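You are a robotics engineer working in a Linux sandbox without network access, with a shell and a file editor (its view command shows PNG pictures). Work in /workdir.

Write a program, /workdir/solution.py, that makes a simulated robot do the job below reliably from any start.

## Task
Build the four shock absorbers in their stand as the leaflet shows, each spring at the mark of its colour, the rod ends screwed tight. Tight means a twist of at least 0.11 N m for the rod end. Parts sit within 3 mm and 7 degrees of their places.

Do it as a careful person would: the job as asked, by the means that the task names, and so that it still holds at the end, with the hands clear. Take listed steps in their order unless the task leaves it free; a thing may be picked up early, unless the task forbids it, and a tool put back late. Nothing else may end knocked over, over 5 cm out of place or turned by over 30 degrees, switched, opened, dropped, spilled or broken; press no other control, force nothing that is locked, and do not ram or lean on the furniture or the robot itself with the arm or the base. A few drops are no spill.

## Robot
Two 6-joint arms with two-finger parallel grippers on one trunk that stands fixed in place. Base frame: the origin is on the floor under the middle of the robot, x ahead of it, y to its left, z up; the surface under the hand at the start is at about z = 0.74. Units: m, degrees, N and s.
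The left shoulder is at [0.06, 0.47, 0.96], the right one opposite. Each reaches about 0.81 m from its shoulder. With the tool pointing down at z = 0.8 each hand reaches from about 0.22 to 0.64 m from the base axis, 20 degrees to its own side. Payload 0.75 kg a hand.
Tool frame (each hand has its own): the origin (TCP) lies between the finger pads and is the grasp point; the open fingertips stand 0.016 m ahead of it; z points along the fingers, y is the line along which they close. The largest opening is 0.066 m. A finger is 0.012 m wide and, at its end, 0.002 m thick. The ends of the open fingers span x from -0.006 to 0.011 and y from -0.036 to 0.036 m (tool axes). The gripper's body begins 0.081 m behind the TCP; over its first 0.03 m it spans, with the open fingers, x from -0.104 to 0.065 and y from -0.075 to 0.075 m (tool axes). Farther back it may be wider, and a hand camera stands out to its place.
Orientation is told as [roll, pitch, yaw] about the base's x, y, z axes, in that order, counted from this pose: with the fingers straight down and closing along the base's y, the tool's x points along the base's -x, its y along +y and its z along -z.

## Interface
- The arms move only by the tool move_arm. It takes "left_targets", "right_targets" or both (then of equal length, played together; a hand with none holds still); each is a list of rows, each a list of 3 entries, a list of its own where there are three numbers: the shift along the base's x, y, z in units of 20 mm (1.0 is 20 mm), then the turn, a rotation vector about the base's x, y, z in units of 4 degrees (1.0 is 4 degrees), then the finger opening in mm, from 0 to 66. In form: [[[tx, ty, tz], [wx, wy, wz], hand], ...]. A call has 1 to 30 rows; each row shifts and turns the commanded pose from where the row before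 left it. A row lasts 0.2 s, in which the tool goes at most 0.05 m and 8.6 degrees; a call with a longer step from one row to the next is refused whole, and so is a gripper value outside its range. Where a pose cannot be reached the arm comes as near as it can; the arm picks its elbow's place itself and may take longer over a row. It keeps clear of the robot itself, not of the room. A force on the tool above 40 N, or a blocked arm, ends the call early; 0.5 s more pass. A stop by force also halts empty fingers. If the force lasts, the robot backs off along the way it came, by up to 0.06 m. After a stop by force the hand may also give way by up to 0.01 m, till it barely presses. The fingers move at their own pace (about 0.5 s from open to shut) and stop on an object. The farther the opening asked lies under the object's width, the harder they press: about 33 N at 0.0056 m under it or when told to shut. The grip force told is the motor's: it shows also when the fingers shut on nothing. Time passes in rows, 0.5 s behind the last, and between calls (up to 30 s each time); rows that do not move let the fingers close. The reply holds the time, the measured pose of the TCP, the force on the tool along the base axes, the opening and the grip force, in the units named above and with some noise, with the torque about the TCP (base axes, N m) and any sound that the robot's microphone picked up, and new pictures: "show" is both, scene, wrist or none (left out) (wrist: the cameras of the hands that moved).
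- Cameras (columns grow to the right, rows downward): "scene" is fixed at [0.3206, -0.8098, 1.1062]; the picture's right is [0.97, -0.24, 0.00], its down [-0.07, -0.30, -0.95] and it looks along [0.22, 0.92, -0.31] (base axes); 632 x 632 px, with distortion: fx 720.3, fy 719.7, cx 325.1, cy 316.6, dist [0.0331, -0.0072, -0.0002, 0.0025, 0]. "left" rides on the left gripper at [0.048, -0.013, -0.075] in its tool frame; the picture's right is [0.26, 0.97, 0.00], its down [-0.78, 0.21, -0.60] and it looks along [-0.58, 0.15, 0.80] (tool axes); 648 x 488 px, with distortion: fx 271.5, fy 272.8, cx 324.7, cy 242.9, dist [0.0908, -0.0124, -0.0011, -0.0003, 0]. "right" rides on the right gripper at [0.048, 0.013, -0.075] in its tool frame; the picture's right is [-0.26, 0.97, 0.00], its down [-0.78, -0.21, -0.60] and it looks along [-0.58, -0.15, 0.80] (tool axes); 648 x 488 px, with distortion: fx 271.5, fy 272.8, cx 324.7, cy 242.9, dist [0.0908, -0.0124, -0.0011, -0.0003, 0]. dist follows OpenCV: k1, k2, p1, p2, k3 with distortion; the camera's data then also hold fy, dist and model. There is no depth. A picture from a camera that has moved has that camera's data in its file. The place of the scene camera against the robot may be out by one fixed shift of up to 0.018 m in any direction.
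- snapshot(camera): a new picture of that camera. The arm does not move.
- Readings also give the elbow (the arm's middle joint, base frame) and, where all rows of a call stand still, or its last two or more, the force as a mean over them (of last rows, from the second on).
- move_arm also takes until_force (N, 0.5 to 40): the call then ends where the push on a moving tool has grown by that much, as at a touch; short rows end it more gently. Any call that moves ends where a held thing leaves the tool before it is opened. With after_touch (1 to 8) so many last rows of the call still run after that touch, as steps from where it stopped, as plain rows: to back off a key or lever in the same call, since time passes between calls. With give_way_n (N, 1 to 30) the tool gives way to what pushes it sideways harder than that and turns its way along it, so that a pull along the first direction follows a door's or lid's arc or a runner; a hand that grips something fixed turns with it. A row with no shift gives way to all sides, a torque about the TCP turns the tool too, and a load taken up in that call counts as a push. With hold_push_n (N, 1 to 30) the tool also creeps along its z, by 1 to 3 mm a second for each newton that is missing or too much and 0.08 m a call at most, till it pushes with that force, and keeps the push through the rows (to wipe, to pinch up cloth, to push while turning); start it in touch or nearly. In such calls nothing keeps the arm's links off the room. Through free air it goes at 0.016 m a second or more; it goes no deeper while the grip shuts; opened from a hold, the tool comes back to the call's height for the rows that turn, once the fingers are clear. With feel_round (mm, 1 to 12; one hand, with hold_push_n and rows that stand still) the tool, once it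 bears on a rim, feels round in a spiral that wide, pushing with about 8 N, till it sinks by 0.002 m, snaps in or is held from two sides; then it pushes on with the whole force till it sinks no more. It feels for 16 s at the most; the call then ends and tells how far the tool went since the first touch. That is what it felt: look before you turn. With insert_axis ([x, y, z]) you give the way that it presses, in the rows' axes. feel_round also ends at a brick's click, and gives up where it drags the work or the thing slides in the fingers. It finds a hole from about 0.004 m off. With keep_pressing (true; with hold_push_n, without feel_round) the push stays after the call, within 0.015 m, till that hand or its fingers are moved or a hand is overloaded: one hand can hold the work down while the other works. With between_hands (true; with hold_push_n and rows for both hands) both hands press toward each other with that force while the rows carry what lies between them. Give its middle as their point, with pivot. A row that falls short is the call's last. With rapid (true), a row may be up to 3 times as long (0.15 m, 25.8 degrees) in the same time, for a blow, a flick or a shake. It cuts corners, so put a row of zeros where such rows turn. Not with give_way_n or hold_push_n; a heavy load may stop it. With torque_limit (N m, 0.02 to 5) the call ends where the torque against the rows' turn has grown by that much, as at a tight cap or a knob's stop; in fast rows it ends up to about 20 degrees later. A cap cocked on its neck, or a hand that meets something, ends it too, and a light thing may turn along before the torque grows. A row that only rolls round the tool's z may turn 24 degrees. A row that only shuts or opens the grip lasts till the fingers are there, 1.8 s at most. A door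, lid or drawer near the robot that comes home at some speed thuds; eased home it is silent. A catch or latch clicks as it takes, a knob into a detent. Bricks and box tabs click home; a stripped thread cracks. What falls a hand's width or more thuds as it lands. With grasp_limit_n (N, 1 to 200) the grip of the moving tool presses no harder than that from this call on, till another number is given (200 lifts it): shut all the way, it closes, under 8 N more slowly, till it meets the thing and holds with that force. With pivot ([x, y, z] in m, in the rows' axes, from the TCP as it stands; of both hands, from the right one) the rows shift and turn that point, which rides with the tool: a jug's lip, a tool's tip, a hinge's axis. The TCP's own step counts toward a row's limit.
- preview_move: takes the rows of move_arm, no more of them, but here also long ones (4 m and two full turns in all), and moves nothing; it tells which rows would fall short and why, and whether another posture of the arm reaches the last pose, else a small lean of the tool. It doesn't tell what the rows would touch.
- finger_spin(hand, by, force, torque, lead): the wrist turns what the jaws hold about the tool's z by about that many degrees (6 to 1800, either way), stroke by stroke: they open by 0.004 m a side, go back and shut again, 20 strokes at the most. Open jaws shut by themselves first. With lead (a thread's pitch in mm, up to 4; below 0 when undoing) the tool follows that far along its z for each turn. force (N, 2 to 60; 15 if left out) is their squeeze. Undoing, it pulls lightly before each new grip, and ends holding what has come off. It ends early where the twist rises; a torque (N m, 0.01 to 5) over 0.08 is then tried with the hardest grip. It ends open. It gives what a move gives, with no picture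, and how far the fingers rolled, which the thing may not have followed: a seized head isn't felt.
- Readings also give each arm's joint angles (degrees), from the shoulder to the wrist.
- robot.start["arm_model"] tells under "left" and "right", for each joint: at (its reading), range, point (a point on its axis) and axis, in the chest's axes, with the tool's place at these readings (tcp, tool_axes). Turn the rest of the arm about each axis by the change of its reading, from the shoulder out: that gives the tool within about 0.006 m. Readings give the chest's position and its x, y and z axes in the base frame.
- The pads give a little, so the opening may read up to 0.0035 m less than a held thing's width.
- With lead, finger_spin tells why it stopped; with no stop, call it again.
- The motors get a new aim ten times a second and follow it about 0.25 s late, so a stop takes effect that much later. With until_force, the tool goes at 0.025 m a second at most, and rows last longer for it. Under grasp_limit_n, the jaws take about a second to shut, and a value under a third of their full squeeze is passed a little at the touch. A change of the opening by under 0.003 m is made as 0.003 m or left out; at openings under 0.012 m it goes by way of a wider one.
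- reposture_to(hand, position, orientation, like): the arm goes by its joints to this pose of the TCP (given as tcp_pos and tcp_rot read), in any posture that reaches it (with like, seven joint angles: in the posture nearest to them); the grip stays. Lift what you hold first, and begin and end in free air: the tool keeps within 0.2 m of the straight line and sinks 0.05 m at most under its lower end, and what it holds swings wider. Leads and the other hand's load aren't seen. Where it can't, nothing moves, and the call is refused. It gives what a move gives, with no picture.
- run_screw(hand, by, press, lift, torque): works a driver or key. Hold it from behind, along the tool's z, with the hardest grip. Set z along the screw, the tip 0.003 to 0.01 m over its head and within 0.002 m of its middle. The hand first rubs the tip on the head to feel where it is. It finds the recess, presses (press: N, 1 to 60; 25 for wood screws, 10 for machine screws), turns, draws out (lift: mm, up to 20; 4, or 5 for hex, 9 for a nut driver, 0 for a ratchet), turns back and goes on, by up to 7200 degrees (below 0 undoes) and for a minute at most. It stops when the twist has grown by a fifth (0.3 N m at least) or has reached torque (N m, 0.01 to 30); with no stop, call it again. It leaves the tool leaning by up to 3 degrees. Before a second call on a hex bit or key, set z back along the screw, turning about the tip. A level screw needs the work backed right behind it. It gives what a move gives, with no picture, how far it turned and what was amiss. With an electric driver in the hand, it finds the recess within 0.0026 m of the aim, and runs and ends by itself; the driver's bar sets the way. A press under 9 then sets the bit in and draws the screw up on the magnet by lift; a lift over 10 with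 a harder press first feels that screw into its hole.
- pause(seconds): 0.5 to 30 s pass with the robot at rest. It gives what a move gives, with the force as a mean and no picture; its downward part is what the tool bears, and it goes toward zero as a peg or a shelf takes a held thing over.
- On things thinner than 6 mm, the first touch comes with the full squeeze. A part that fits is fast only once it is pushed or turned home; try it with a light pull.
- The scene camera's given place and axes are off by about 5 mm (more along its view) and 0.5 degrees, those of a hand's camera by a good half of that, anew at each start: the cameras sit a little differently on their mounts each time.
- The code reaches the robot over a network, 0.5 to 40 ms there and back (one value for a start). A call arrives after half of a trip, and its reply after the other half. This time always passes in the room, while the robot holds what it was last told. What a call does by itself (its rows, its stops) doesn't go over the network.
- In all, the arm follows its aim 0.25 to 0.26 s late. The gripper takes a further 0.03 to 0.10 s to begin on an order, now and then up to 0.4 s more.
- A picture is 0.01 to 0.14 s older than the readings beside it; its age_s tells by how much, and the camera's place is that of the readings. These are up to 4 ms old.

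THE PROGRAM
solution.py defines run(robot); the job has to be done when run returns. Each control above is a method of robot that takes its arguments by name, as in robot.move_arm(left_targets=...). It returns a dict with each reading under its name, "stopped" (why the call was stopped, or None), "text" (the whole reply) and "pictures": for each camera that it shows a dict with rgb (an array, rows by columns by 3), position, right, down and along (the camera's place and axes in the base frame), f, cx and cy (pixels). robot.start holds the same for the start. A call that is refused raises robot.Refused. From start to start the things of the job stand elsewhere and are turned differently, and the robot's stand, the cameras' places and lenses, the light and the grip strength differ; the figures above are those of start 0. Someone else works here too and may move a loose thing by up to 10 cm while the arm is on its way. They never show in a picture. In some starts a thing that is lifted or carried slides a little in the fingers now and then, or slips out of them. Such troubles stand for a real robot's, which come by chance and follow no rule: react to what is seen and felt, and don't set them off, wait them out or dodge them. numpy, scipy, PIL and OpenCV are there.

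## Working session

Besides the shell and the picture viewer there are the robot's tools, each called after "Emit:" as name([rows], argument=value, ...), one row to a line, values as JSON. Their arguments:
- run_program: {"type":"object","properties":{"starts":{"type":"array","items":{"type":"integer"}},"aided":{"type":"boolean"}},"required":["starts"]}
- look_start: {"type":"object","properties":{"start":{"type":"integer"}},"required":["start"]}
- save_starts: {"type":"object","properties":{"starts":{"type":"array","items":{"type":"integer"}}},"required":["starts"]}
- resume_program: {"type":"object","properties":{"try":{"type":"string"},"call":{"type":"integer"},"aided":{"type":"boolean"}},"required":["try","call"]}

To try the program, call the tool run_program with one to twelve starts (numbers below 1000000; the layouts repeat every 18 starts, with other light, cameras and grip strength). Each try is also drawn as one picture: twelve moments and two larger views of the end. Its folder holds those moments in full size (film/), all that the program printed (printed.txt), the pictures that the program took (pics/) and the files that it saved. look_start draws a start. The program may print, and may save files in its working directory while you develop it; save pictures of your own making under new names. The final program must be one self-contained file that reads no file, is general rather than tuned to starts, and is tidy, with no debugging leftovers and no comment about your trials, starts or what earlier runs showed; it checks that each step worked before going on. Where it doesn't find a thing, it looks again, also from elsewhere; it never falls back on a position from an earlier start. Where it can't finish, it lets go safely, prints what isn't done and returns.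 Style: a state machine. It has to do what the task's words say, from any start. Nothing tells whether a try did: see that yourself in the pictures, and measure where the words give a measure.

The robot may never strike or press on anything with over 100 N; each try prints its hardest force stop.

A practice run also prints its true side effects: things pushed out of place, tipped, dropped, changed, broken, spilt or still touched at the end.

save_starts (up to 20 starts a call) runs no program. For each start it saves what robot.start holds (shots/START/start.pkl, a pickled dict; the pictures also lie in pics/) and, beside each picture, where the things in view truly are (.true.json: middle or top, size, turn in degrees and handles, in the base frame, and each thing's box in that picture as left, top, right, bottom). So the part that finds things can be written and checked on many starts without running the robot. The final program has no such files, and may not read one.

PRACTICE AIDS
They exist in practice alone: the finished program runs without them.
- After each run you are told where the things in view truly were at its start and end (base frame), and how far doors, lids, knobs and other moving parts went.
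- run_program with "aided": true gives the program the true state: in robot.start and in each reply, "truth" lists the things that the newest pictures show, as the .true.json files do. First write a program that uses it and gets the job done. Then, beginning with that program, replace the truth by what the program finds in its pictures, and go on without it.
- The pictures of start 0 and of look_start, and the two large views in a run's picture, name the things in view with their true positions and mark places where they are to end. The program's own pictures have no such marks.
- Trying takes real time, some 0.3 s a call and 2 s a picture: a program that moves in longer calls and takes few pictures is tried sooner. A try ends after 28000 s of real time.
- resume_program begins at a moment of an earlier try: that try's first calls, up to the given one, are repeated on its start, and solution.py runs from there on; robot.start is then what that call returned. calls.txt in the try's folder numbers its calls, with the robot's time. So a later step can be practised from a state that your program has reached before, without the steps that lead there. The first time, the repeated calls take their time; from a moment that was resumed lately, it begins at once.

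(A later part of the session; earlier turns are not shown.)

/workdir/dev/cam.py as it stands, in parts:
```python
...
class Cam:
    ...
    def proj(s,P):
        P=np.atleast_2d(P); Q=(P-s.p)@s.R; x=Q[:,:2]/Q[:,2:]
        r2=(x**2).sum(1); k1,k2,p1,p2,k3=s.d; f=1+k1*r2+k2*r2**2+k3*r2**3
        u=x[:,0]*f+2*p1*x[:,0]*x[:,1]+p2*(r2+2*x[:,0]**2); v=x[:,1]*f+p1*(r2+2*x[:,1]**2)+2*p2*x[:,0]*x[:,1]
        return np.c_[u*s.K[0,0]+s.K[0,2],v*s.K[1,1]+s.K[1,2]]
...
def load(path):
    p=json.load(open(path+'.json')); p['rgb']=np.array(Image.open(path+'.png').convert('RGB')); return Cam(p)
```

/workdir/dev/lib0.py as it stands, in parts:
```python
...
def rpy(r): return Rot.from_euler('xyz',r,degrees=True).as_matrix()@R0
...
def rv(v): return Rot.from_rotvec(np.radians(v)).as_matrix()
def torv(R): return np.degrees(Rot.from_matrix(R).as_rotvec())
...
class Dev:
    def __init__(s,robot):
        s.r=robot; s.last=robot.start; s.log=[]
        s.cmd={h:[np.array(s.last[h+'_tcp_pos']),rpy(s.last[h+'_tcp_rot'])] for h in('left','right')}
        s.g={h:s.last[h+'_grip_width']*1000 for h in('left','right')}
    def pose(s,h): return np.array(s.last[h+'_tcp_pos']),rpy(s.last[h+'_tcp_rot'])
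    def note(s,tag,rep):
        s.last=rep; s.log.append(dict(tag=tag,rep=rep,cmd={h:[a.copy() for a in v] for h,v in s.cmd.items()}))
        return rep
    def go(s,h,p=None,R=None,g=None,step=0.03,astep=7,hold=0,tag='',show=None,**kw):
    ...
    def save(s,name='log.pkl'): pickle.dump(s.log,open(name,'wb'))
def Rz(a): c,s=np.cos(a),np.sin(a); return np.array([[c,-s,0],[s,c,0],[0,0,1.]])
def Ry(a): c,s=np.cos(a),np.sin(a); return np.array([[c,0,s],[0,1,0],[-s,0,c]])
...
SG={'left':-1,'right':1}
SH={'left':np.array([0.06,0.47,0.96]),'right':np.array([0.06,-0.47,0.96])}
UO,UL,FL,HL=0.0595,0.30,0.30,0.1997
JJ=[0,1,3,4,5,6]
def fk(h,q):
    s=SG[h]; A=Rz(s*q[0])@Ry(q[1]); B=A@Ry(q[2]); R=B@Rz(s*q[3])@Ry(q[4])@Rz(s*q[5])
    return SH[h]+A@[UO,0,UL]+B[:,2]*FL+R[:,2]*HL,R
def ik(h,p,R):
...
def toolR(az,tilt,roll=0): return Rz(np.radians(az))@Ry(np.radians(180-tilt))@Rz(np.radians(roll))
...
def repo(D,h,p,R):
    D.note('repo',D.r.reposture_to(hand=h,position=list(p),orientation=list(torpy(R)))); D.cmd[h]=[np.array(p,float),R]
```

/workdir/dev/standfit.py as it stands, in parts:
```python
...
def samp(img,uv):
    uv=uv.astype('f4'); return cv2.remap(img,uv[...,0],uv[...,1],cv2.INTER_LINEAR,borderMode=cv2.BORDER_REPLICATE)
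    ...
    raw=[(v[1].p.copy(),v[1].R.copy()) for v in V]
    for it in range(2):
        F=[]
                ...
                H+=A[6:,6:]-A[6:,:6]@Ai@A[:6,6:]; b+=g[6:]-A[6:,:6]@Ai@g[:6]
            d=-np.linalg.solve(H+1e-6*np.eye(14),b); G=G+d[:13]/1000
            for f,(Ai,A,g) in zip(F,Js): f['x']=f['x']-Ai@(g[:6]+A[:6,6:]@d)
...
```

View /tmp/a.png

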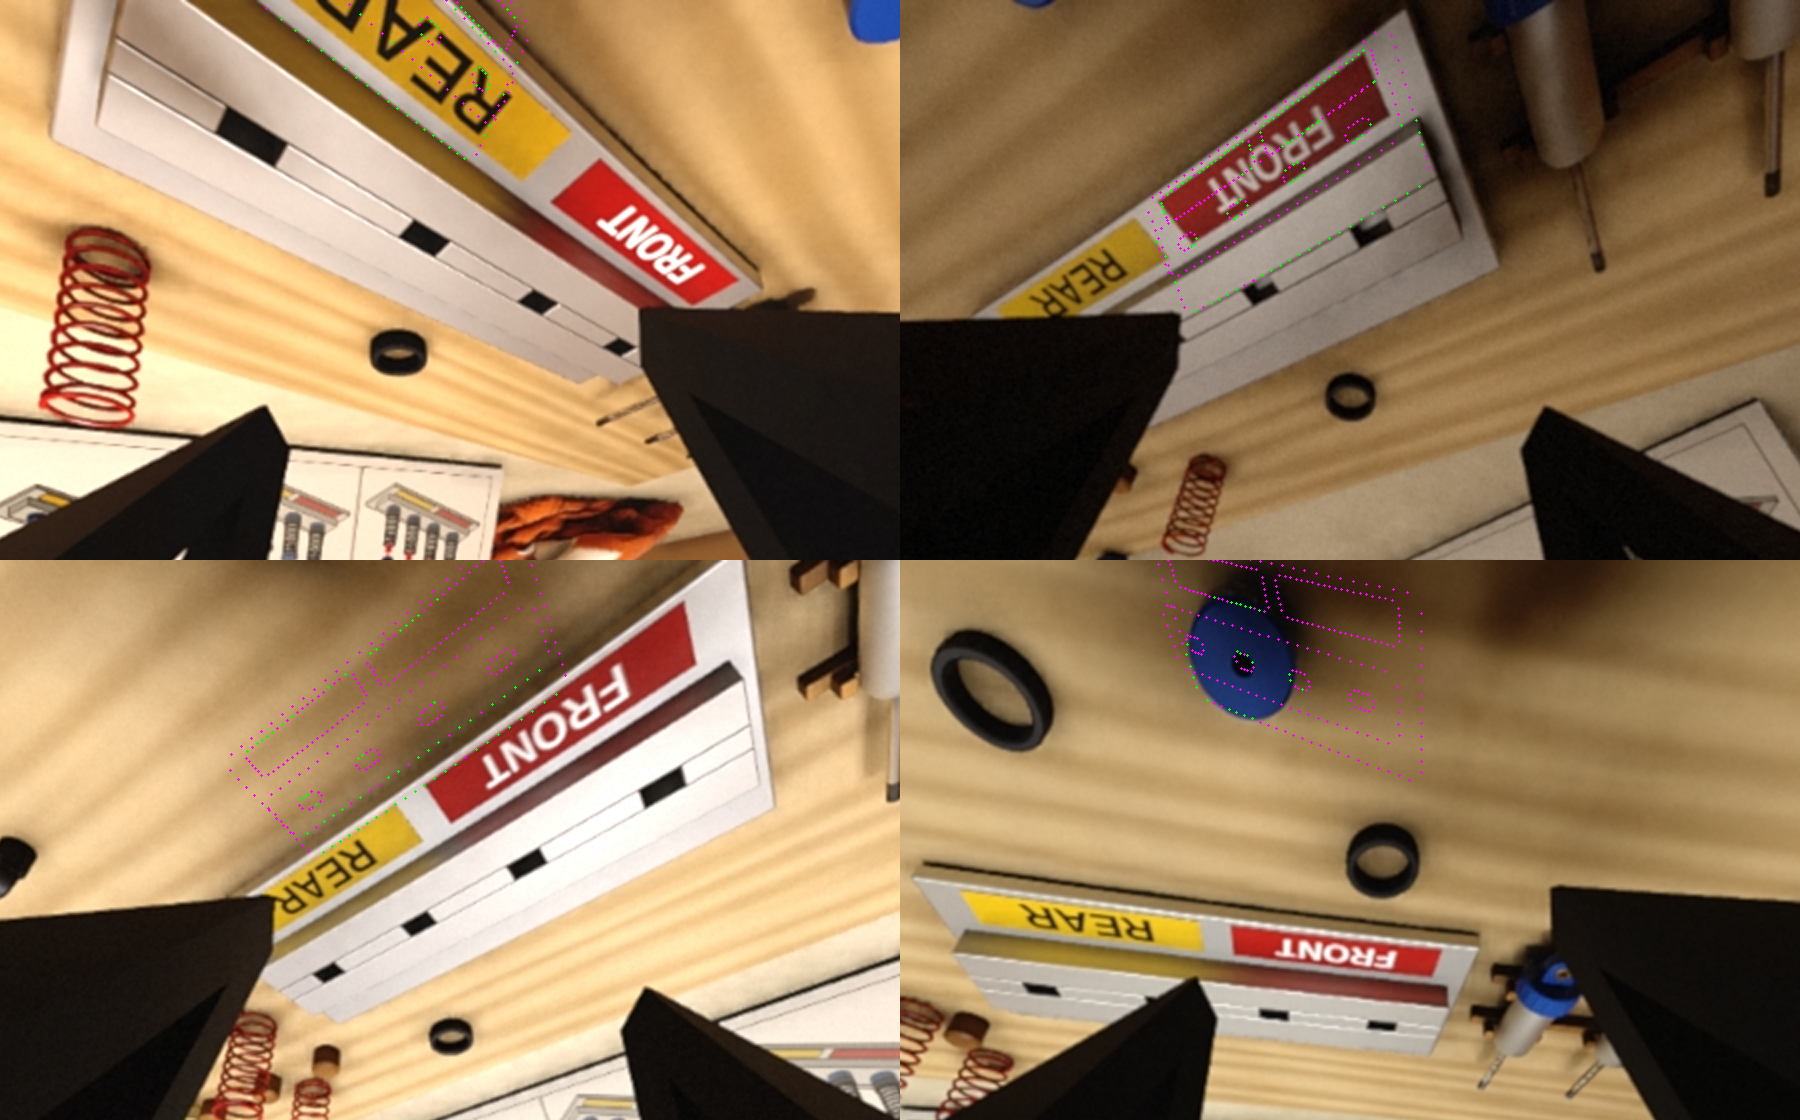

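```bash
cd /workdir/dev; sed -i 's/^G0=.*/G0=np.array([-.0413,.0408,.104,.004,-.0388,-.0217,.006,.090,.0175,.0977,.0164,.004,.00655])/; s/for it in range(2):/for it in range(1):/; s/d=-np.linalg.solve(H+1e-6\*np.eye(14),b)/H[3,3]+=1e9; d=-np.linalg.solve(H+1e-6*np.eye(14),b)/' standfit.py; python3 standfit.py; cat > an4.py <<'EOF'
from lib0 import *
from scipy.optimize import least_squares
np.set_printoptions(precision=2,suppress=True,linewidth=200,formatter={'float':lambda x:'%6.2f'%x})
G,O=pickle.load(open('standfit.pkl','rb'))
for k in range(0,96,12):
    V=O[k:k+12]; h=V[0]['h']; print(k,h)
    for v in V[::2] if k<36 else []:
        r=v['rep']; p,R=np.array(r[h+'_tcp_pos']),rpy(r[h+'_tcp_rot']); f=v['f']; A=v['R']@f['R0'].T; pt=v['p']+A@(p-f['p0'])
        print('  q',np.array(r[h+'_joint angles'])[JJ],'cam',f['x'],'tcp',(pt-p)*1000,'tool rot',R.T@f['x'][3:])
EOF
python3 an4.py
```

```text
[183 171 172 206 208 203 236 222 254 210 215 203 224 201 236 184 240 215 230 206 176 205 163 189 203 246 265 256 228 260 243 188 247 226 247 229 221 226 225
 236 244 217 205 207 229 175 191 188 224 253 199 189 232 207 204 180 231 246 170 164 180 270 255 254 233  95 206 210 242 250 247 197 183 175 238 243 200 218
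 170 216 180 183  93 185 205 243 257 259 245 234 252 250 215 221 250 210] 0.14416894144688092
{'px0': -41.12, 'px1': 40.82, 'py': 103.85, 'zp': 4.0, 'lx0': -38.75, 'lx1': -21.6, 'ly0': 6.0, 'ly1': 90.02, 'bx': 17.44, 'by': 97.44, 'zb': 16.61, 'sx': 4.1, 'sy': 6.56} bleed -0.04195876350663558
0 right
  q [ 29.10  25.70 103.60  55.50  33.40 -81.40] cam [ -0.76  -0.53  -5.48   0.78  -3.49  -1.90] tcp [  3.29  -1.58  -1.89] tool rot [  3.40  -2.12  -0.55]
  q [ 38.20  34.70  87.10  45.80  31.10 -68.80] cam [ -0.21   0.34  -1.69   1.55  -2.83  -1.79] tcp [  3.33  -0.25   2.31] tool rot [  2.87  -2.32  -0.11]
  q [ 65.50  20.90  91.50 -24.50  46.20  13.20] cam [ -3.08   4.05  -0.14   3.49   0.57   1.67] tcp [ -5.09   8.24   2.64] tool rot [ -2.25  -3.20   0.19]
  q [ 48.00   9.10 115.70  11.70  23.40  16.20] cam [  1.38   1.90  -2.76   3.00  -2.17  -0.09] tcp [  3.08   4.06   1.79] tool rot [ -1.94  -3.16  -0.01]
  q [ 51.30  34.00  67.00   3.30  62.00  38.60] cam [ -2.59   1.41  -1.43   3.50  -1.37   0.42] tcp [ -1.19   5.75   1.06] tool rot [ -3.22  -1.96  -0.25]
  q [ 64.00  38.60  70.30 -29.80  62.10 104.30] cam [ -6.81   0.27  -0.02   3.13   0.51   1.94] tcp [ -6.11   5.25  -2.45] tool rot [ -3.01   2.17  -0.21]
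12 left
  q [ 42.20  30.90  82.30  14.60  49.00 -46.00] cam [  1.47  -2.15  -3.59  -0.43  -0.89  -2.25] tcp [ -0.45  -3.60  -2.64] tool rot [  0.07  -0.68   2.36]
  q [ 47.30  47.90  37.40   0.10  95.60  -4.30] cam [  3.64  -1.60  -2.50  -0.81   0.49  -2.41] tcp [  1.74  -4.32  -2.40] tool rot [  0.85  -0.32   2.43]
  q [ 48.70  40.40  43.90  -5.60  89.10  22.80] cam [  3.83  -2.16  -1.37  -0.23   0.35  -2.44] tcp [  2.90  -4.98  -1.68] tool rot [  0.71   0.11   2.37]
  q [ 56.70  21.00  90.80 -15.80  41.00  66.00] cam [  2.58  -0.68  -1.06   0.10  -0.44  -2.17] tcp [  2.66  -3.48  -0.50] tool rot [  0.82   0.22   2.05]
  q [ 48.80  52.50  46.50  -6.00  72.70  77.30] cam [  0.93   0.21  -2.39  -0.58  -0.30  -2.54] tcp [  2.58  -2.74  -2.42] tool rot [  0.99   0.29   2.41]
  q [ 62.30  44.20  67.30 -32.30  61.60 111.20] cam [  0.44   0.08  -1.48   0.22   0.30  -2.42] tcp [  1.95  -2.51  -1.66] tool rot [  0.76   0.68   2.22]
24 right
  q [ 53.10  36.40  76.30  10.90  49.60 -79.00] cam [ -3.73  -2.71  -5.02   1.88  -0.41  -0.34] tcp [ -2.93  -0.81  -2.85] tool rot [  1.52  -1.19   0.32]
  q [ 52.10  26.60  81.90  10.00  53.70  -3.50] cam [ -4.90  -1.61  -5.72   1.93  -0.85  -0.31] tcp [ -3.78   0.05  -3.29] tool rot [ -0.48  -2.07   0.16]
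  q [ 67.00  23.00 101.00 -31.20  25.20  21.80] cam [ -2.85  -1.91  -3.25   1.68   1.07   0.29] tcp [ -3.76  -0.74  -2.32] tool rot [ -1.39  -1.12   0.91]
  q [ 52.50  45.80  47.70   1.50  72.40  36.20] cam [ -3.78  -1.29  -3.01   1.87  -0.34   0.08] tcp [ -3.42   0.93  -2.12] tool rot [ -1.71  -0.84   0.09]
  q [ 59.60  30.10  83.30 -16.40  45.50  42.70] cam [ -3.96  -0.76  -4.02   1.72   0.12   0.12] tcp [ -4.12   0.82  -3.45] tool rot [ -1.50  -0.66   0.54]
  q [ 70.70  39.40  63.00 -29.20  65.00  56.30] cam [ -4.30  -0.06  -2.97   1.39   1.03   0.51] tcp [ -5.15   1.63  -4.07] tool rot [ -1.74   0.37   0.34]
36 left
48 right
60 left
72 right
84 left
```

```bash
cd /workdir/dev; cat > an4.py <<'EOF'
from lib0 import *
from scipy.optimize import least_squares
np.set_printoptions(precision=2,suppress=True,linewidth=200,formatter={'float':lambda x:'%6.2f'%x})
G,O=pickle.load(open('standfit.pkl','rb'))
def grav(h,q):
    p,R=fk(h,q); s=SG[h]; A=Rz(s*q[0]); el=SH[h]+A@Ry(q[1])@[UO,0,UL]; w=p-R[:,2]*HL; c=w+R[:,2]*0.09
    ax=A[:,1]; f=A@Ry(q[1]+q[2]); ax5=(f@Rz(s*q[3]))[:,1]; g=np.array([0,0,-1.])
    T=lambda pt,o,a: np.cross(pt-o,g)@a
    return np.array([0,T(c,SH[h],ax)+T((el+w)/2,SH[h],ax)*.9+T((el+SH[h])/2,SH[h],ax)*.8,T(c,el,ax)+.9*T((el+w)/2,el,ax),s*T(c,w,f[:,2]),T(c,w,ax5),0])
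def pred(v,x):
    h=v['h']; r=v['rep']; p,R=np.array(r[h+'_tcp_pos']),rpy(r[h+'_tcp_rot']); q=ik(h,p,R); qc=ik(h,*v['cmd'][h]); f=v['f']
    dq=x[:6]+np.r_[0,x[15:19],0]*grav(h,q)[:]+np.r_[0,x[19:21],0,0,0]*np.degrees(qc-q)
    p2,R2=fk(h,q+np.radians(dq)); cp=R.T@(f['p0']-p)+x[6:9]/1000; cR=rv(x[9:12])@R.T@f['R0']
    return p2+R2@cp+x[12:15]/1000,R2@cR
for name,sig in(('mount',[1e-3]*6+[5]*3+[5]*3+[3]*3+[1e-3]*6),('+joint',[2]*6+[5]*3+[5]*3+[1,1,1]+[1e-3]*6),('+grav',[2]*6+[5]*3+[5]*3+[1]*3+[2,2,5,5]+[1e-3]*2),('+flex',[2]*6+[5]*3+[5]*3+[1]*3+[2,2,5,5]+[.3]*2)):
  print(name); sig=np.array(sig)
  for k in range(0,96,12):
    V=[v for v in O[k:k+12] if v['f']['inl']>150]
    def res(x):
        o=[]
        for v in V:
            p,R=pred(v,x); d=v['R']@R.T; S=v['S']; o.append(np.r_[(v['p']+d@(S-p)-S)*1000,torv(d)*5])
        return np.array(o)
    o=least_squares(lambda x:np.r_[res(x).ravel()/.4,x/sig],np.zeros(21),loss='soft_l1'); r=res(o.x)
    print(' ',V[0]['h'][0],np.sqrt((r**2).mean(0))/[1,1,1,5,5,5], *( (o.x[:6],o.x[6:12],o.x[12:15],o.x[15:]) if name=='+flex' else ()))
EOF
python3 an4.py
```

```text
mount
  r [  4.56   4.19   4.56   1.77   2.42   1.52]
  l [  0.57   0.31   0.52   0.36   0.54   0.13]
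  r [  1.09   0.61   1.75   0.72   1.30   0.32]
  l [  0.90   1.12   0.52   0.33   0.41   0.23]
  r [  6.29   5.05   8.97   2.82   2.28   2.26]
  l [  4.28   4.23   2.89   0.79   1.23   1.01]
  r [  9.04   3.73   8.17   1.33   2.55   1.51]
  l [  4.13   7.73   5.36   2.78   1.71   1.24]
+joint
  r [  0.40   0.68   0.65   0.16   0.36   0.13]
  l [  0.38   0.38   0.56   0.22   0.25   0.10]
  r [  0.64   0.44   0.48   0.12   0.65   0.19]
  l [  0.44   0.23   0.44   0.11   0.24   0.09]
  r [  0.80   0.46   0.81   0.21   0.41   0.18]
  l [  0.54   2.04   0.67   0.63   0.34   0.12]
  r [  0.44   0.52   0.58   0.17   0.27   0.11]
  l [  0.51   0.30   0.43   0.09   0.29   0.10]
+grav
  r [  0.39   0.73   0.93   0.16   0.31   0.14]
  l [  0.39   0.28   0.70   0.24   0.22   0.08]
  r [  0.34   0.38   0.40   0.15   0.59   0.20]
  l [  0.41   0.21   0.43   0.08   0.26   0.08]
  r [  0.97   0.64   0.62   0.16   0.40   0.15]
  l [  0.46   1.86   0.44   0.62   0.32   0.11]
  r [  0.35   0.50   0.89   0.12   0.25   0.11]
  l [  0.54   0.29   0.41   0.08   0.29   0.09]
+flex
  r [  0.40   0.79   0.77   0.17   0.31   0.14] [ -0.15  -0.66   0.03   1.45  -3.01  -0.36] [ -1.31  -1.56   4.78  -0.10  -0.16  -0.88] [ -8.39  -3.13  -4.33] [ -0.08   0.94   6.38  -2.09   0.08   0.07]
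  l [  0.39   0.28   0.65   0.23   0.22   0.08] [  0.07  -0.15  -0.37   0.22  -0.47  -0.43] [ -1.61   1.00   3.10   0.36   0.13   1.92] [  0.04  -0.11  -0.92] [ -0.03   0.96   5.78   2.64   0.01  -0.02]
  r [  0.31   0.33   0.34   0.14   0.58   0.19] [  0.13  -0.12   0.56   1.10  -1.71   0.04] [  0.28   0.90   6.44   0.16  -0.17  -0.26] [ -1.63  -6.06  -0.30] [ -0.60   0.38  11.58   1.34  -0.02  -0.10]
  l [  0.41   0.22   0.42   0.09   0.25   0.08] [  0.07  -0.43   0.33  -0.50  -0.47   0.26] [  0.84  -1.90   6.05  -0.31  -0.00   0.76] [  0.90  -1.40  -2.86] [  0.29   0.13   2.21   0.23  -0.01   0.01]
  r [  0.96   0.64   0.60   0.16   0.40   0.14] [  1.65   1.79  -0.09  -6.28   0.13  -0.03] [ -1.11   1.09   0.99   0.61  -0.29  -1.60] [  0.09   2.26  -2.88] [ -0.79  -0.50   0.31  -5.90   0.02   0.02]
  l [  0.44   1.88   0.46   0.62   0.32   0.11] [  0.87   1.51  -0.68  -3.07   0.07   0.60] [ -0.07  -2.60   1.49  -0.52  -0.36  -1.95] [  0.12   0.10  -1.29] [ -0.79   0.33   5.16  -1.15   0.03   0.03]
  r [  0.34   0.44   0.97   0.11   0.25   0.12] [ -1.23  -0.61  -0.50   4.58  -2.20  -0.13] [  3.32  -1.79   0.24   0.04  -0.39   1.20] [ -2.76  -4.95  -1.23] [  0.19   2.94   5.96  -2.26   0.02  -0.02]
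  l [  0.55   0.27   0.30   0.08   0.28   0.09] [  1.71   0.62   0.32  -4.41  -2.01   0.02] [  2.19  -0.57   2.54  -0.54  -0.09  -0.82] [ -4.10  -0.93  -0.75] [ -0.40  -0.31   5.21   3.03   0.05   0.06]
```

```bash
cd /workdir/dev; cat > e4.py <<'EOF'
def run(robot):
    D=Dev(robot)
    park={'left':np.array([0.36,0.05,0.98]),'right':np.array([0.42,-0.40,0.95])}
    for h in('right','left'):
        repo(D,h,park[h],toolR(0,0))
    for g in(66,52,38,24,12,0):
        D.g['left']=D.g['right']=g
        D.note('open',robot.move_arm(left_targets=[[[0,0,0],[0,0,0],g]]*4,right_targets=[[[0,0,0],[0,0,0],g]]*4,show='wrist'))
    D.go('left',[0.36,0.0,0.95],toolR(-30,0),g=30)
    D.go('right',[0.36,-0.11,0.93],toolR(90,40),g=66,hold=2,show='wrist',tag='side')
    for a in(0,-45,-90):
        D.go('left',[0.36,0.0,0.95],toolR(a,0),g=30,hold=2); D.note('side',robot.snapshot(camera='right'))
    print(D.last.keys())
    D.save()
EOF
cat lib0.py e4.py > ../solution.py
```

```text
(no output)
```

Emit:
run_program(starts=[10])

```text
start 10: the program ran to its end; ended at 24 s after 16 calls; force stops 0; side effects: none; picture: runs/005_start10/film.png
truly, at the start (base frame, m): shock damper middle [0.439, 0.146, 0.766], turned -90.0 degrees; preload collar middle [0.329, -0.039, 0.753], turned -104.0 degrees; coil spring middle [0.54, -0.13, 0.778], turned -36.0 degrees; spring cup middle [0.312, -0.139, 0.756], turned 98.0 degrees; shock damper middle [0.439, 0.194, 0.766], turned -90.0 degrees; preload collar middle [0.364, 0.071, 0.753], turned 34.0 degrees; coil spring middle [0.496, -0.146, 0.778], turned -177.0 degrees; spring cup middle [0.307, 0.028, 0.756], turned 158.0 degrees; shock damper middle [0.439, 0.242, 0.766], turned -90.0 degrees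; preload collar middle [0.322, 0.242, 0.753], turned -90.0 degrees; coil spring middle [0.46, -0.244, 0.778], turned -83.0 degrees; spring cup middle [0.309, -0.235, 0.756], turned -22.0 degrees; shock damper middle [0.439, 0.29, 0.766], turned -90.0 degrees; preload collar middle [0.343, 0.284, 0.753], turned -74.0 degrees; coil spring middle [0.562, -0.261, 0.778], turned 79.0 degrees; spring cup middle [0.424, -0.312, 0.747], turned 82.0 degrees
truly, at the end (base frame, m): shock damper middle [0.439, 0.146, 0.766], turned -90.0 degrees; preload collar middle [0.329, -0.039, 0.753], turned -104.0 degrees; coil spring middle [0.54, -0.13, 0.778], turned -36.0 degrees; spring cup middle [0.312, -0.139, 0.756], turned 98.0 degrees; shock damper middle [0.439, 0.194, 0.766], turned -90.0 degrees; preload collar middle [0.364, 0.071, 0.753], turned 34.0 degrees; coil spring middle [0.496, -0.146, 0.778], turned -177.0 degrees; spring cup middle [0.307, 0.028, 0.756], turned 158.0 degrees; shock damper middle [0.439, 0.242, 0.766], turned -90.0 degrees; preload collar middle [0.322, 0.242, 0.753], turned -90.0 degrees; coil spring middle [0.46, -0.244, 0.778], turned -83.0 degrees; spring cup middle [0.309, -0.235, 0.756], turned -22.0 degrees; shock damper middle [0.439, 0.29, 0.766], turned -90.0 degrees; preload collar middle [0.343, 0.284, 0.753], turned -74.0 degrees; coil spring middle [0.562, -0.261, 0.778], turned 79.0 degrees; spring cup middle [0.424, -0.312, 0.747], turned 82.0 degrees
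dict_keys(['stopped', 'text', 'taken', 'pictures'])
```

```bash
cd /workdir/dev; python3 -c "
from PIL import Image
import glob,numpy as np
W=Image.new('RGB',(648*3,488*3))
F=sorted(glob.glob('../runs/005_start10/pics/*right.png'))[1:]
for i,n in enumerate(F[:6]+F[7:]):
    a=np.array(Image.open(n).convert('RGB'))/255.
    W.paste(Image.fromarray((a**0.55*255).astype('u1')),((i%3)*648,(i//3)*488))
W.save('/tmp/a.png')"
```

```text
(no output)
```

View /tmp/a.png

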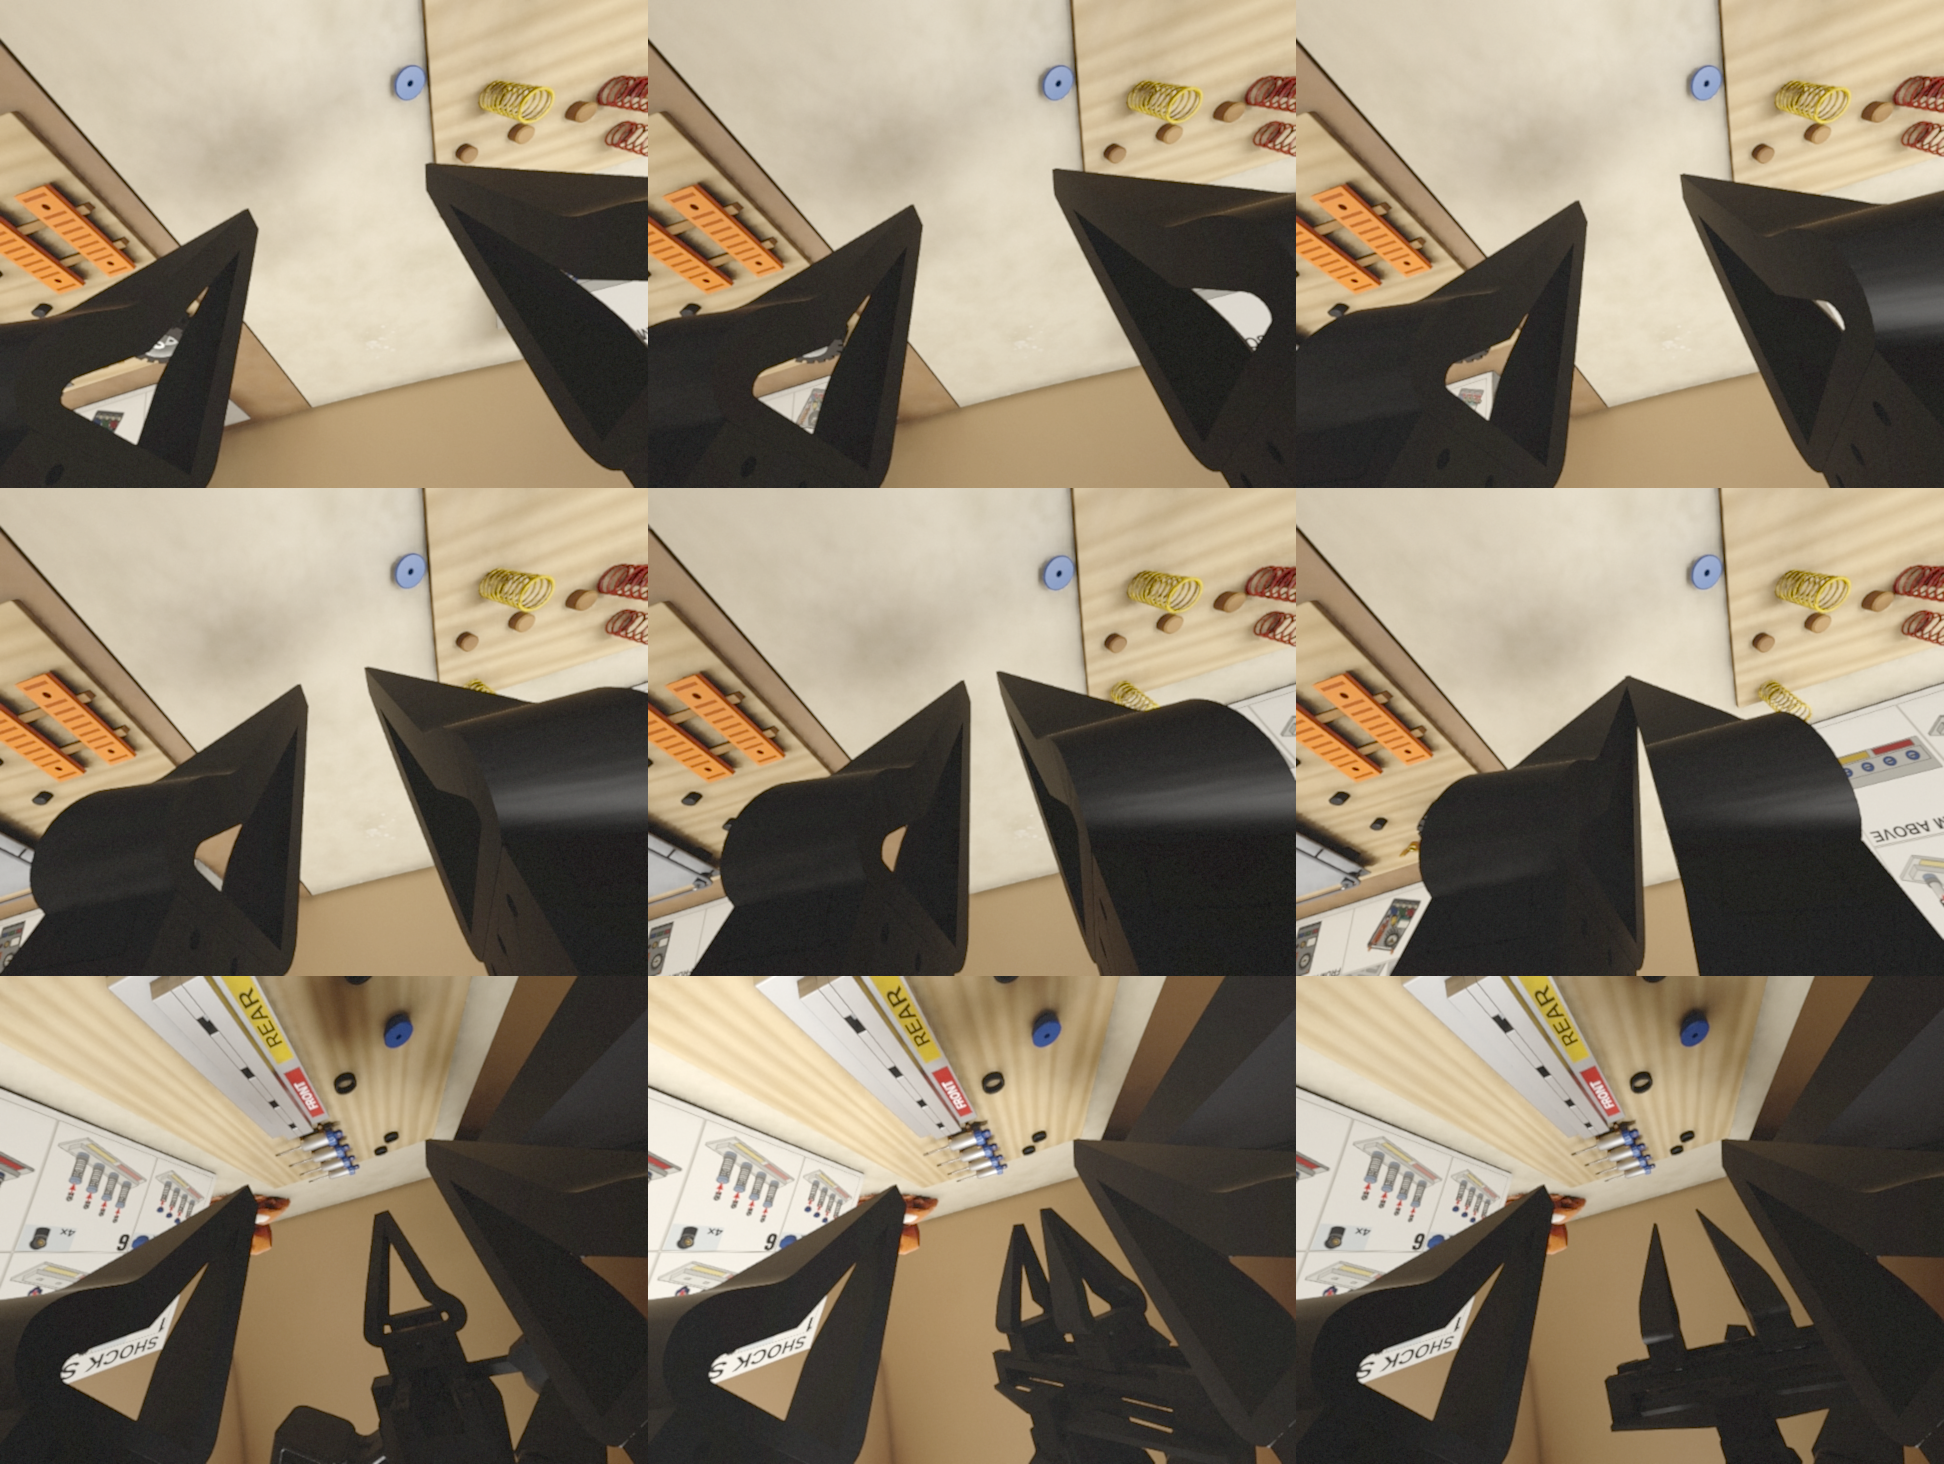

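```bash
cd /workdir/dev; cat > fingerfit.py <<'EOF'
from cam import *
from lib0 import rpy,rv
from standfit import samp
from scipy.optimize import least_squares
np.set_printoptions(precision=2,suppress=True,linewidth=200,formatter={'float':lambda x:'%6.2f'%x})
def toolcam(rep,h):
    c=Cam(rep['pictures'][h]); p,R=np.array(rep[h+'_tcp_pos']),rpy(rep[h+'_tcp_rot']); c.p=R.T@(c.p-p); c.R=R.T@c.R; return c
V=[];M={}
for l in pickle.load(open('../runs/005_start10/log.pkl','rb')):
    if l['tag']=='open':
        for h in('left','right'):
            w=l['rep'][h+'_grip_width']
            if w>0.03: V.append([(10,h),toolcam(l['rep'],h),w])
for s in range(18):
    r=pickle.load(open(f'../shots/{s}/start.pkl','rb'))
    for h in('left','right'): V.append([(s,h),toolcam(r,h),r[h+'_grip_width']])
print([v[2] for v in V[:6]])
for h in('left','right'):
    P=np.array([v[1].p for v in V if v[0][1]==h]); print(h,P.mean(0)*1000,P.std(0)*1000)
    R=Rot.from_matrix([v[1].R for v in V if v[0][1]==h]); m=R.mean(); print(np.round(m.as_matrix(),4).tolist(),np.degrees((R*m.inv()).as_rotvec()).std(0))
    for v in V:
        if v[0][1]==h: v[1].p=P.mean(0); v[1].R=m.as_matrix()
K=sorted({v[0] for v in V})
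# B(x,y) C(x,y) zt A(x) A2(x,y) D(x,y)
G=np.array([-5.,0,-10,1.5,16,4,4,1,20,7])
def pts(G,w):
    G=G/1000; o=[];n=[]
    for sg in(1,-1):
        B=[G[0],G[1],G[4]];C=[G[2],G[3],-.04];A=[G[5],G[1],G[4]];A2=[G[6],G[7],G[4]];D=[G[8],G[9],-.015]
        for a,b,m,out in((B,C,24,[-1,-1,0]),(B,A,5,[0,-1,.5]),(A2,D,16,[1,.5,1])):
            t=np.linspace(.04,.96,m)[:,None] if m>5 else np.linspace(.25,.8,m)[:,None]; P=np.array(a)*(1-t)+np.array(b)*t; P[:,1]+=w/2
            o.append(np.c_[P*[1,sg,1],np.tile((np.array(b)-a)*[1,sg,1],(m,1)),np.tile(np.array(out)*[1,sg,1],(m,1))])
    return np.vstack(o)
raw=[(v[1].p.copy(),v[1].R.copy()) for v in V]
X=np.zeros((len(K),6))
def setc(i,x): V[i][1].p=raw[i][0]+x[:3]/1000; V[i][1].R=rv(x[3:])@raw[i][1]
for rad in(22,14,8,4,2,2):
    E=[]
    for i,(k,c,w) in enumerate(V):
        setc(i,X[K.index(k)]); m=pts(G,w); P=m[:,:3]; uv=c.proj(P); t=c.proj(P+m[:,3:6]*1e-3)-uv; t/=np.linalg.norm(t,axis=1)[:,None]; n=t[:,::-1]*[1,-1]
        n*=np.sign(((c.proj(P+m[:,6:]*1e-4)-uv)*n).sum(1))[:,None]; s=np.arange(-rad-1,rad+1.01,.5); img=c.rgb.astype('f4').mean(2)
        pr=sum(samp(img,uv[:,None]+n[:,None]*s[:,None]+t[:,None]*j) for j in(-1,0,1))/3
        g=pr[:,2:]-pr[:,:-2]; s=s[1:-1]; sc=g/(pr[:,:-2]+20) if rad>2 else g; j=np.argmax(sc[:,1:-1],1)+1; r=np.arange(len(j)); a,b,d=g[r,j-1],g[r,j],g[r,j+1]
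        q=uv+n*(s[j]+.5*np.clip((a-d)/(2*(a-2*b+d)-1e-9),-1,1))[:,None]; ok=(b>6)&(q>3).all(1)&(q<[644,484]).all(1); E.append((q,n,ok))
    def res(z,i):
        setc(i,z[:6]); q,n,ok=E[i]; return ((V[i][1].proj(pts(z[6:],V[i][2])[ok,:3])-q[ok])*n[ok]).sum(1)
    for it in range(6):
        N=len(K)*6+10; H=np.zeros((N,N)); b=np.zeros(N); rr=[]
        for i in range(len(V)):
            k=K.index(V[i][0]); z=np.r_[X[k],G]; r0=res(z,i); J=np.array([(res(z+e*.01,i)-r0)/.01 for e in np.eye(16)]).T; w=1/(1+(r0/(rad/5))**2)/(rad/5)**2*(3 if i<6 else 1)
            ix=np.r_[k*6:k*6+6,N-10:N]; H[np.ix_(ix,ix)]+=J.T@(J*w[:,None]); b[ix]+=J.T@(r0*w); rr+=list(abs(r0))
        pw=np.r_[np.tile([1/4]*3+[1/.3]*3,len(K)),np.zeros(10)]; H+=np.diag(pw+1e-3); b+=pw*np.r_[X.ravel(),G]
        d=-np.linalg.solve(H,b); X+=d[:-10].reshape(-1,6); G=G+d[-10:]
    print(rad,G,np.median(rr))
print(X.std(0)); print(X[:8])
pickle.dump((K,X,G),open('fingerfit.pkl','wb'))
W=[]
for i in(0,5,8):
    k,c,w=V[i]; setc(i,X[K.index(k)]); im=c.rgb.copy()
    for u in c.proj(pts(G,w)[:,:3]): cv2.circle(im,tuple(int(a+.5) for a in u),1,(0,255,0),-1)
    W.append(im)
Image.fromarray(np.hstack(W)).save('/tmp/a.png')
EOF
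python3 fingerfit.py
```

```text
[0.066, 0.066, 0.052, 0.052, 0.038, 0.038]
left [ 48.20 -12.90 -74.41] [  0.70   0.67   0.20]
[[0.2564, -0.7755, -0.577], [0.9666, 0.2055, 0.1533], [-0.0004, -0.597, 0.8022]] [  0.05   0.06   0.05]
right [ 48.37  12.73 -74.88] [  0.33   0.51   0.18]
[[-0.2556, -0.7757, -0.5771], [0.9668, -0.2055, -0.1521], [-0.0007, -0.5968, 0.8024]] [  0.05   0.06   0.05]
22 [ -2.08   0.85 -18.21   4.62  17.57 -15.31   9.82  20.47  18.28  17.57] 0.4429357419615414
14 [ -2.73   0.80 -19.92   5.20  11.19  69.62   3.21  33.20  13.27  25.81] 0.40948374329934234
8 [ -3.25   0.81 -20.97   5.64   9.22 -52.74   5.28  26.25  12.41  27.61] 0.20081909069070808
4 [ -3.11   0.86 -20.64   5.54  10.01 -43.57   7.62  16.47  13.61  23.67] 0.10388344614469014
2 [ -3.04   0.80 -20.74   5.57  10.31 -82.21   8.69  11.80  14.16  21.54] 0.08249399678522332
2 [ -2.95   0.83 -20.38   5.45  10.49 -24.72  10.10   6.28  15.61  16.23] 0.07909697405968696
[  2.51   2.08   3.14   0.38   0.18   1.01]
[[ -0.49  -0.30   0.42   0.45  -0.09   0.32]
 [ -1.14  -1.36   2.43  -0.07  -0.13   0.07]
 [ -1.45   0.99   0.37   0.24  -0.24  -0.03]
 [ -0.66   1.34  -0.97  -0.53   0.08   0.61]
 [ -0.48  -3.08  -2.19  -0.41   0.02  -1.28]
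 [ -0.26   2.59  -4.08  -0.11  -0.31  -0.28]
 [  1.43  -2.06   3.88  -0.20   0.08  -0.17]
 [  0.64   1.90  -1.12   0.21   0.06   0.30]]
```

View /tmp/a.png

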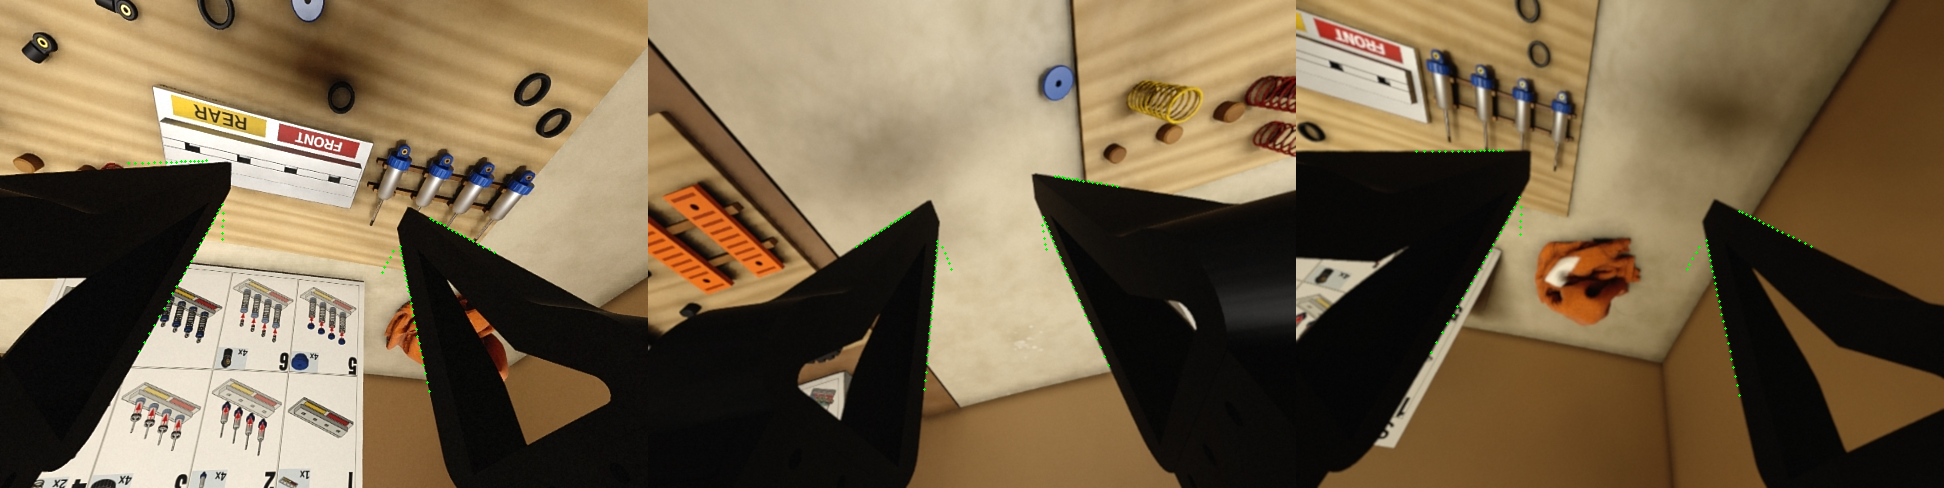

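```bash
cd /workdir/dev; python3 - <<'EOF'
s=open('fingerfit.py').read()
s=s.replace("A=[G[5],G[1],G[4]];A2=[G[6],G[7],G[4]]","A=[G[6],G[1],G[4]];A2=[G[6],G[1]+.0005,G[4]]")
s=s.replace("G=np.array([-5.,0,-10,1.5,16,4,4,1,20,7])","G=np.array([-3.,0.5,-20,4.5,16,4,6,1,18,12])")
s=s.replace("for rad in(22,14,8,4,2,2):","for rad in(22,22,14,8,4,2,2):")
s=s.replace("d=-np.linalg.solve(H,b)","H[-6,-6]+=1e9*(rad>8);H[-9,-9]+=1e9*(rad>8); H[-10:,-10:]+=np.eye(10)*.1; d=-np.linalg.solve(H,b)")
open('fingerfit.py','w').write(s)
EOF
python3 fingerfit.py | tail -17
```

```text
[[-0.2556, -0.7757, -0.5771], [0.9668, -0.2055, -0.1521], [-0.0007, -0.5968, 0.8024]] [  0.05   0.06   0.05]
22 [ -1.46   0.50 -20.97   5.66  16.00   4.00   9.04   1.00  13.55  31.22] 0.3147923371881147
22 [ -1.55   0.50 -21.81   6.08  16.00   4.00   9.04   1.00  16.10   3.37] 0.3246838920035154
14 [ -1.48   0.50 -20.53   5.47  16.00   4.00   8.91   1.00  15.94   8.70] 0.2093934955660498
8 [ -0.81   0.15 -20.55   5.45  15.92   4.00   9.35   1.00  15.70  12.92] 0.1289769058909508
4 [ -0.72   0.10 -20.74   5.56  15.79   4.00   9.43   1.00  15.29  15.16] 0.07922702554789457
2 [ -0.73   0.08 -20.74   5.54  15.91   4.00   9.51   1.00  15.41  15.06] 0.08608571384699615
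2 [ -0.72   0.08 -20.77   5.55  15.91   4.00   9.51   1.00  15.40  15.12] 0.08066884039022121
[  2.40   1.66   3.29   0.22   0.16   0.28]
[[ -0.98  -0.78  -0.28   0.26   0.05   0.11]
 [ -1.59  -0.85   1.80   0.16  -0.04   0.28]
 [ -1.95   0.48  -0.30   0.02  -0.09  -0.24]
 [ -1.16   1.88  -1.58  -0.30   0.20   0.83]
 [  0.03  -0.94  -1.96  -0.06   0.08   0.02]
 [ -0.81   3.23  -4.70   0.17  -0.16  -0.04]
 [  1.25  -2.05   3.60  -0.34   0.05  -0.07]
 [  0.81   1.11  -1.07   0.19  -0.03  -0.25]]
```

View /tmp/a.png

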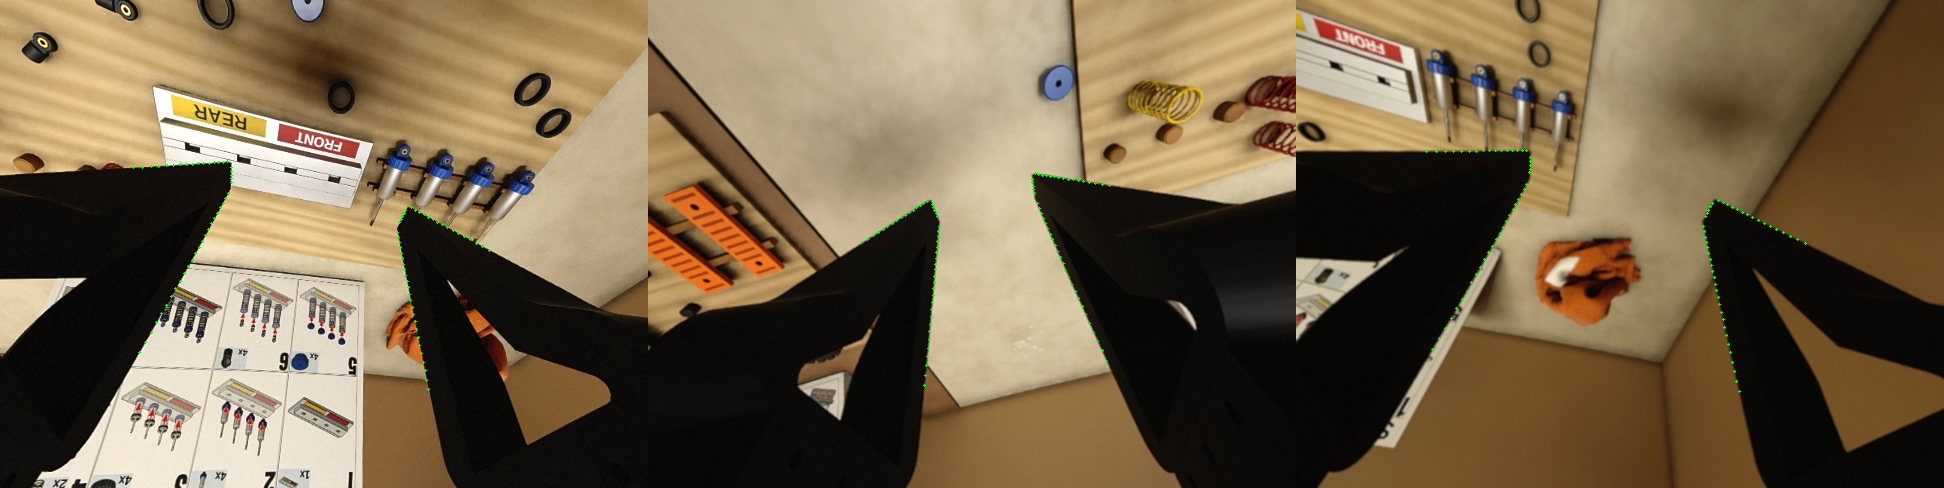

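```bash
cd /workdir/dev; cat > e5.py <<'EOF'
def run(robot):
    D=Dev(robot); h='right'
    repo(D,h,np.array([0.42,-0.12,0.93]),toolR(44,35))
    def mv(tag,rows,**k):
        for r in rows: D.cmd[h][0]=D.cmd[h][0]+np.array(r)/1000
        D.note(tag,robot.move_arm(right_targets=[[[a/20 for a in r],[0,0,0],66] for r in rows],**k))
    mv('pre',[[0,0,-10]]*2)
    for i in range(3): mv('zero',[[0,0,0]])
    for i in range(8): mv('tiny',[[0,0,-0.01]])
    for i in range(8): mv('0.3',[[0,0,-0.3]])
    for i in range(6): mv('1+0',[[0,0,-1],[0,0,0],[0,0,0]])
    for i in range(6): mv('10x.3',[[0,0,-0.3]]*10)
    mv('up',[[0,0,20]]*3); mv('pre',[[0,0,-10]]*2)
    for i in range(6): mv('until',[[0,0,-3]],until_force=30)
    for i in range(6): mv('5',[[0,0,-5]])
    for i in range(3): D.note('pause',robot.pause(seconds=2))
    D.save()
EOF
cat lib0.py e5.py > ../solution.py; cat > an5.py <<'EOF'
from lib0 import *
import sys,glob
np.set_printoptions(precision=2,suppress=True,linewidth=200,formatter={'float':lambda x:'%5.2f'%x})
L=pickle.load(open(sorted(glob.glob('../runs/*/log.pkl'))[-1],'rb')); h='right'
for i,l in enumerate(L):
    r=l['rep']; qc=np.degrees(ik(h,*l['cmd'][h])); q=np.array(r[h+'_joint angles'])[JJ]
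    print('%-5s'%l['tag'],'%.1f'%r['clock'],q-qc,((np.array(r[h+'_tcp_pos'])-l['cmd'][h][0])*1000).round(1).tolist(),r[h+'_moment'])
EOF
```

```text
(no output)
```

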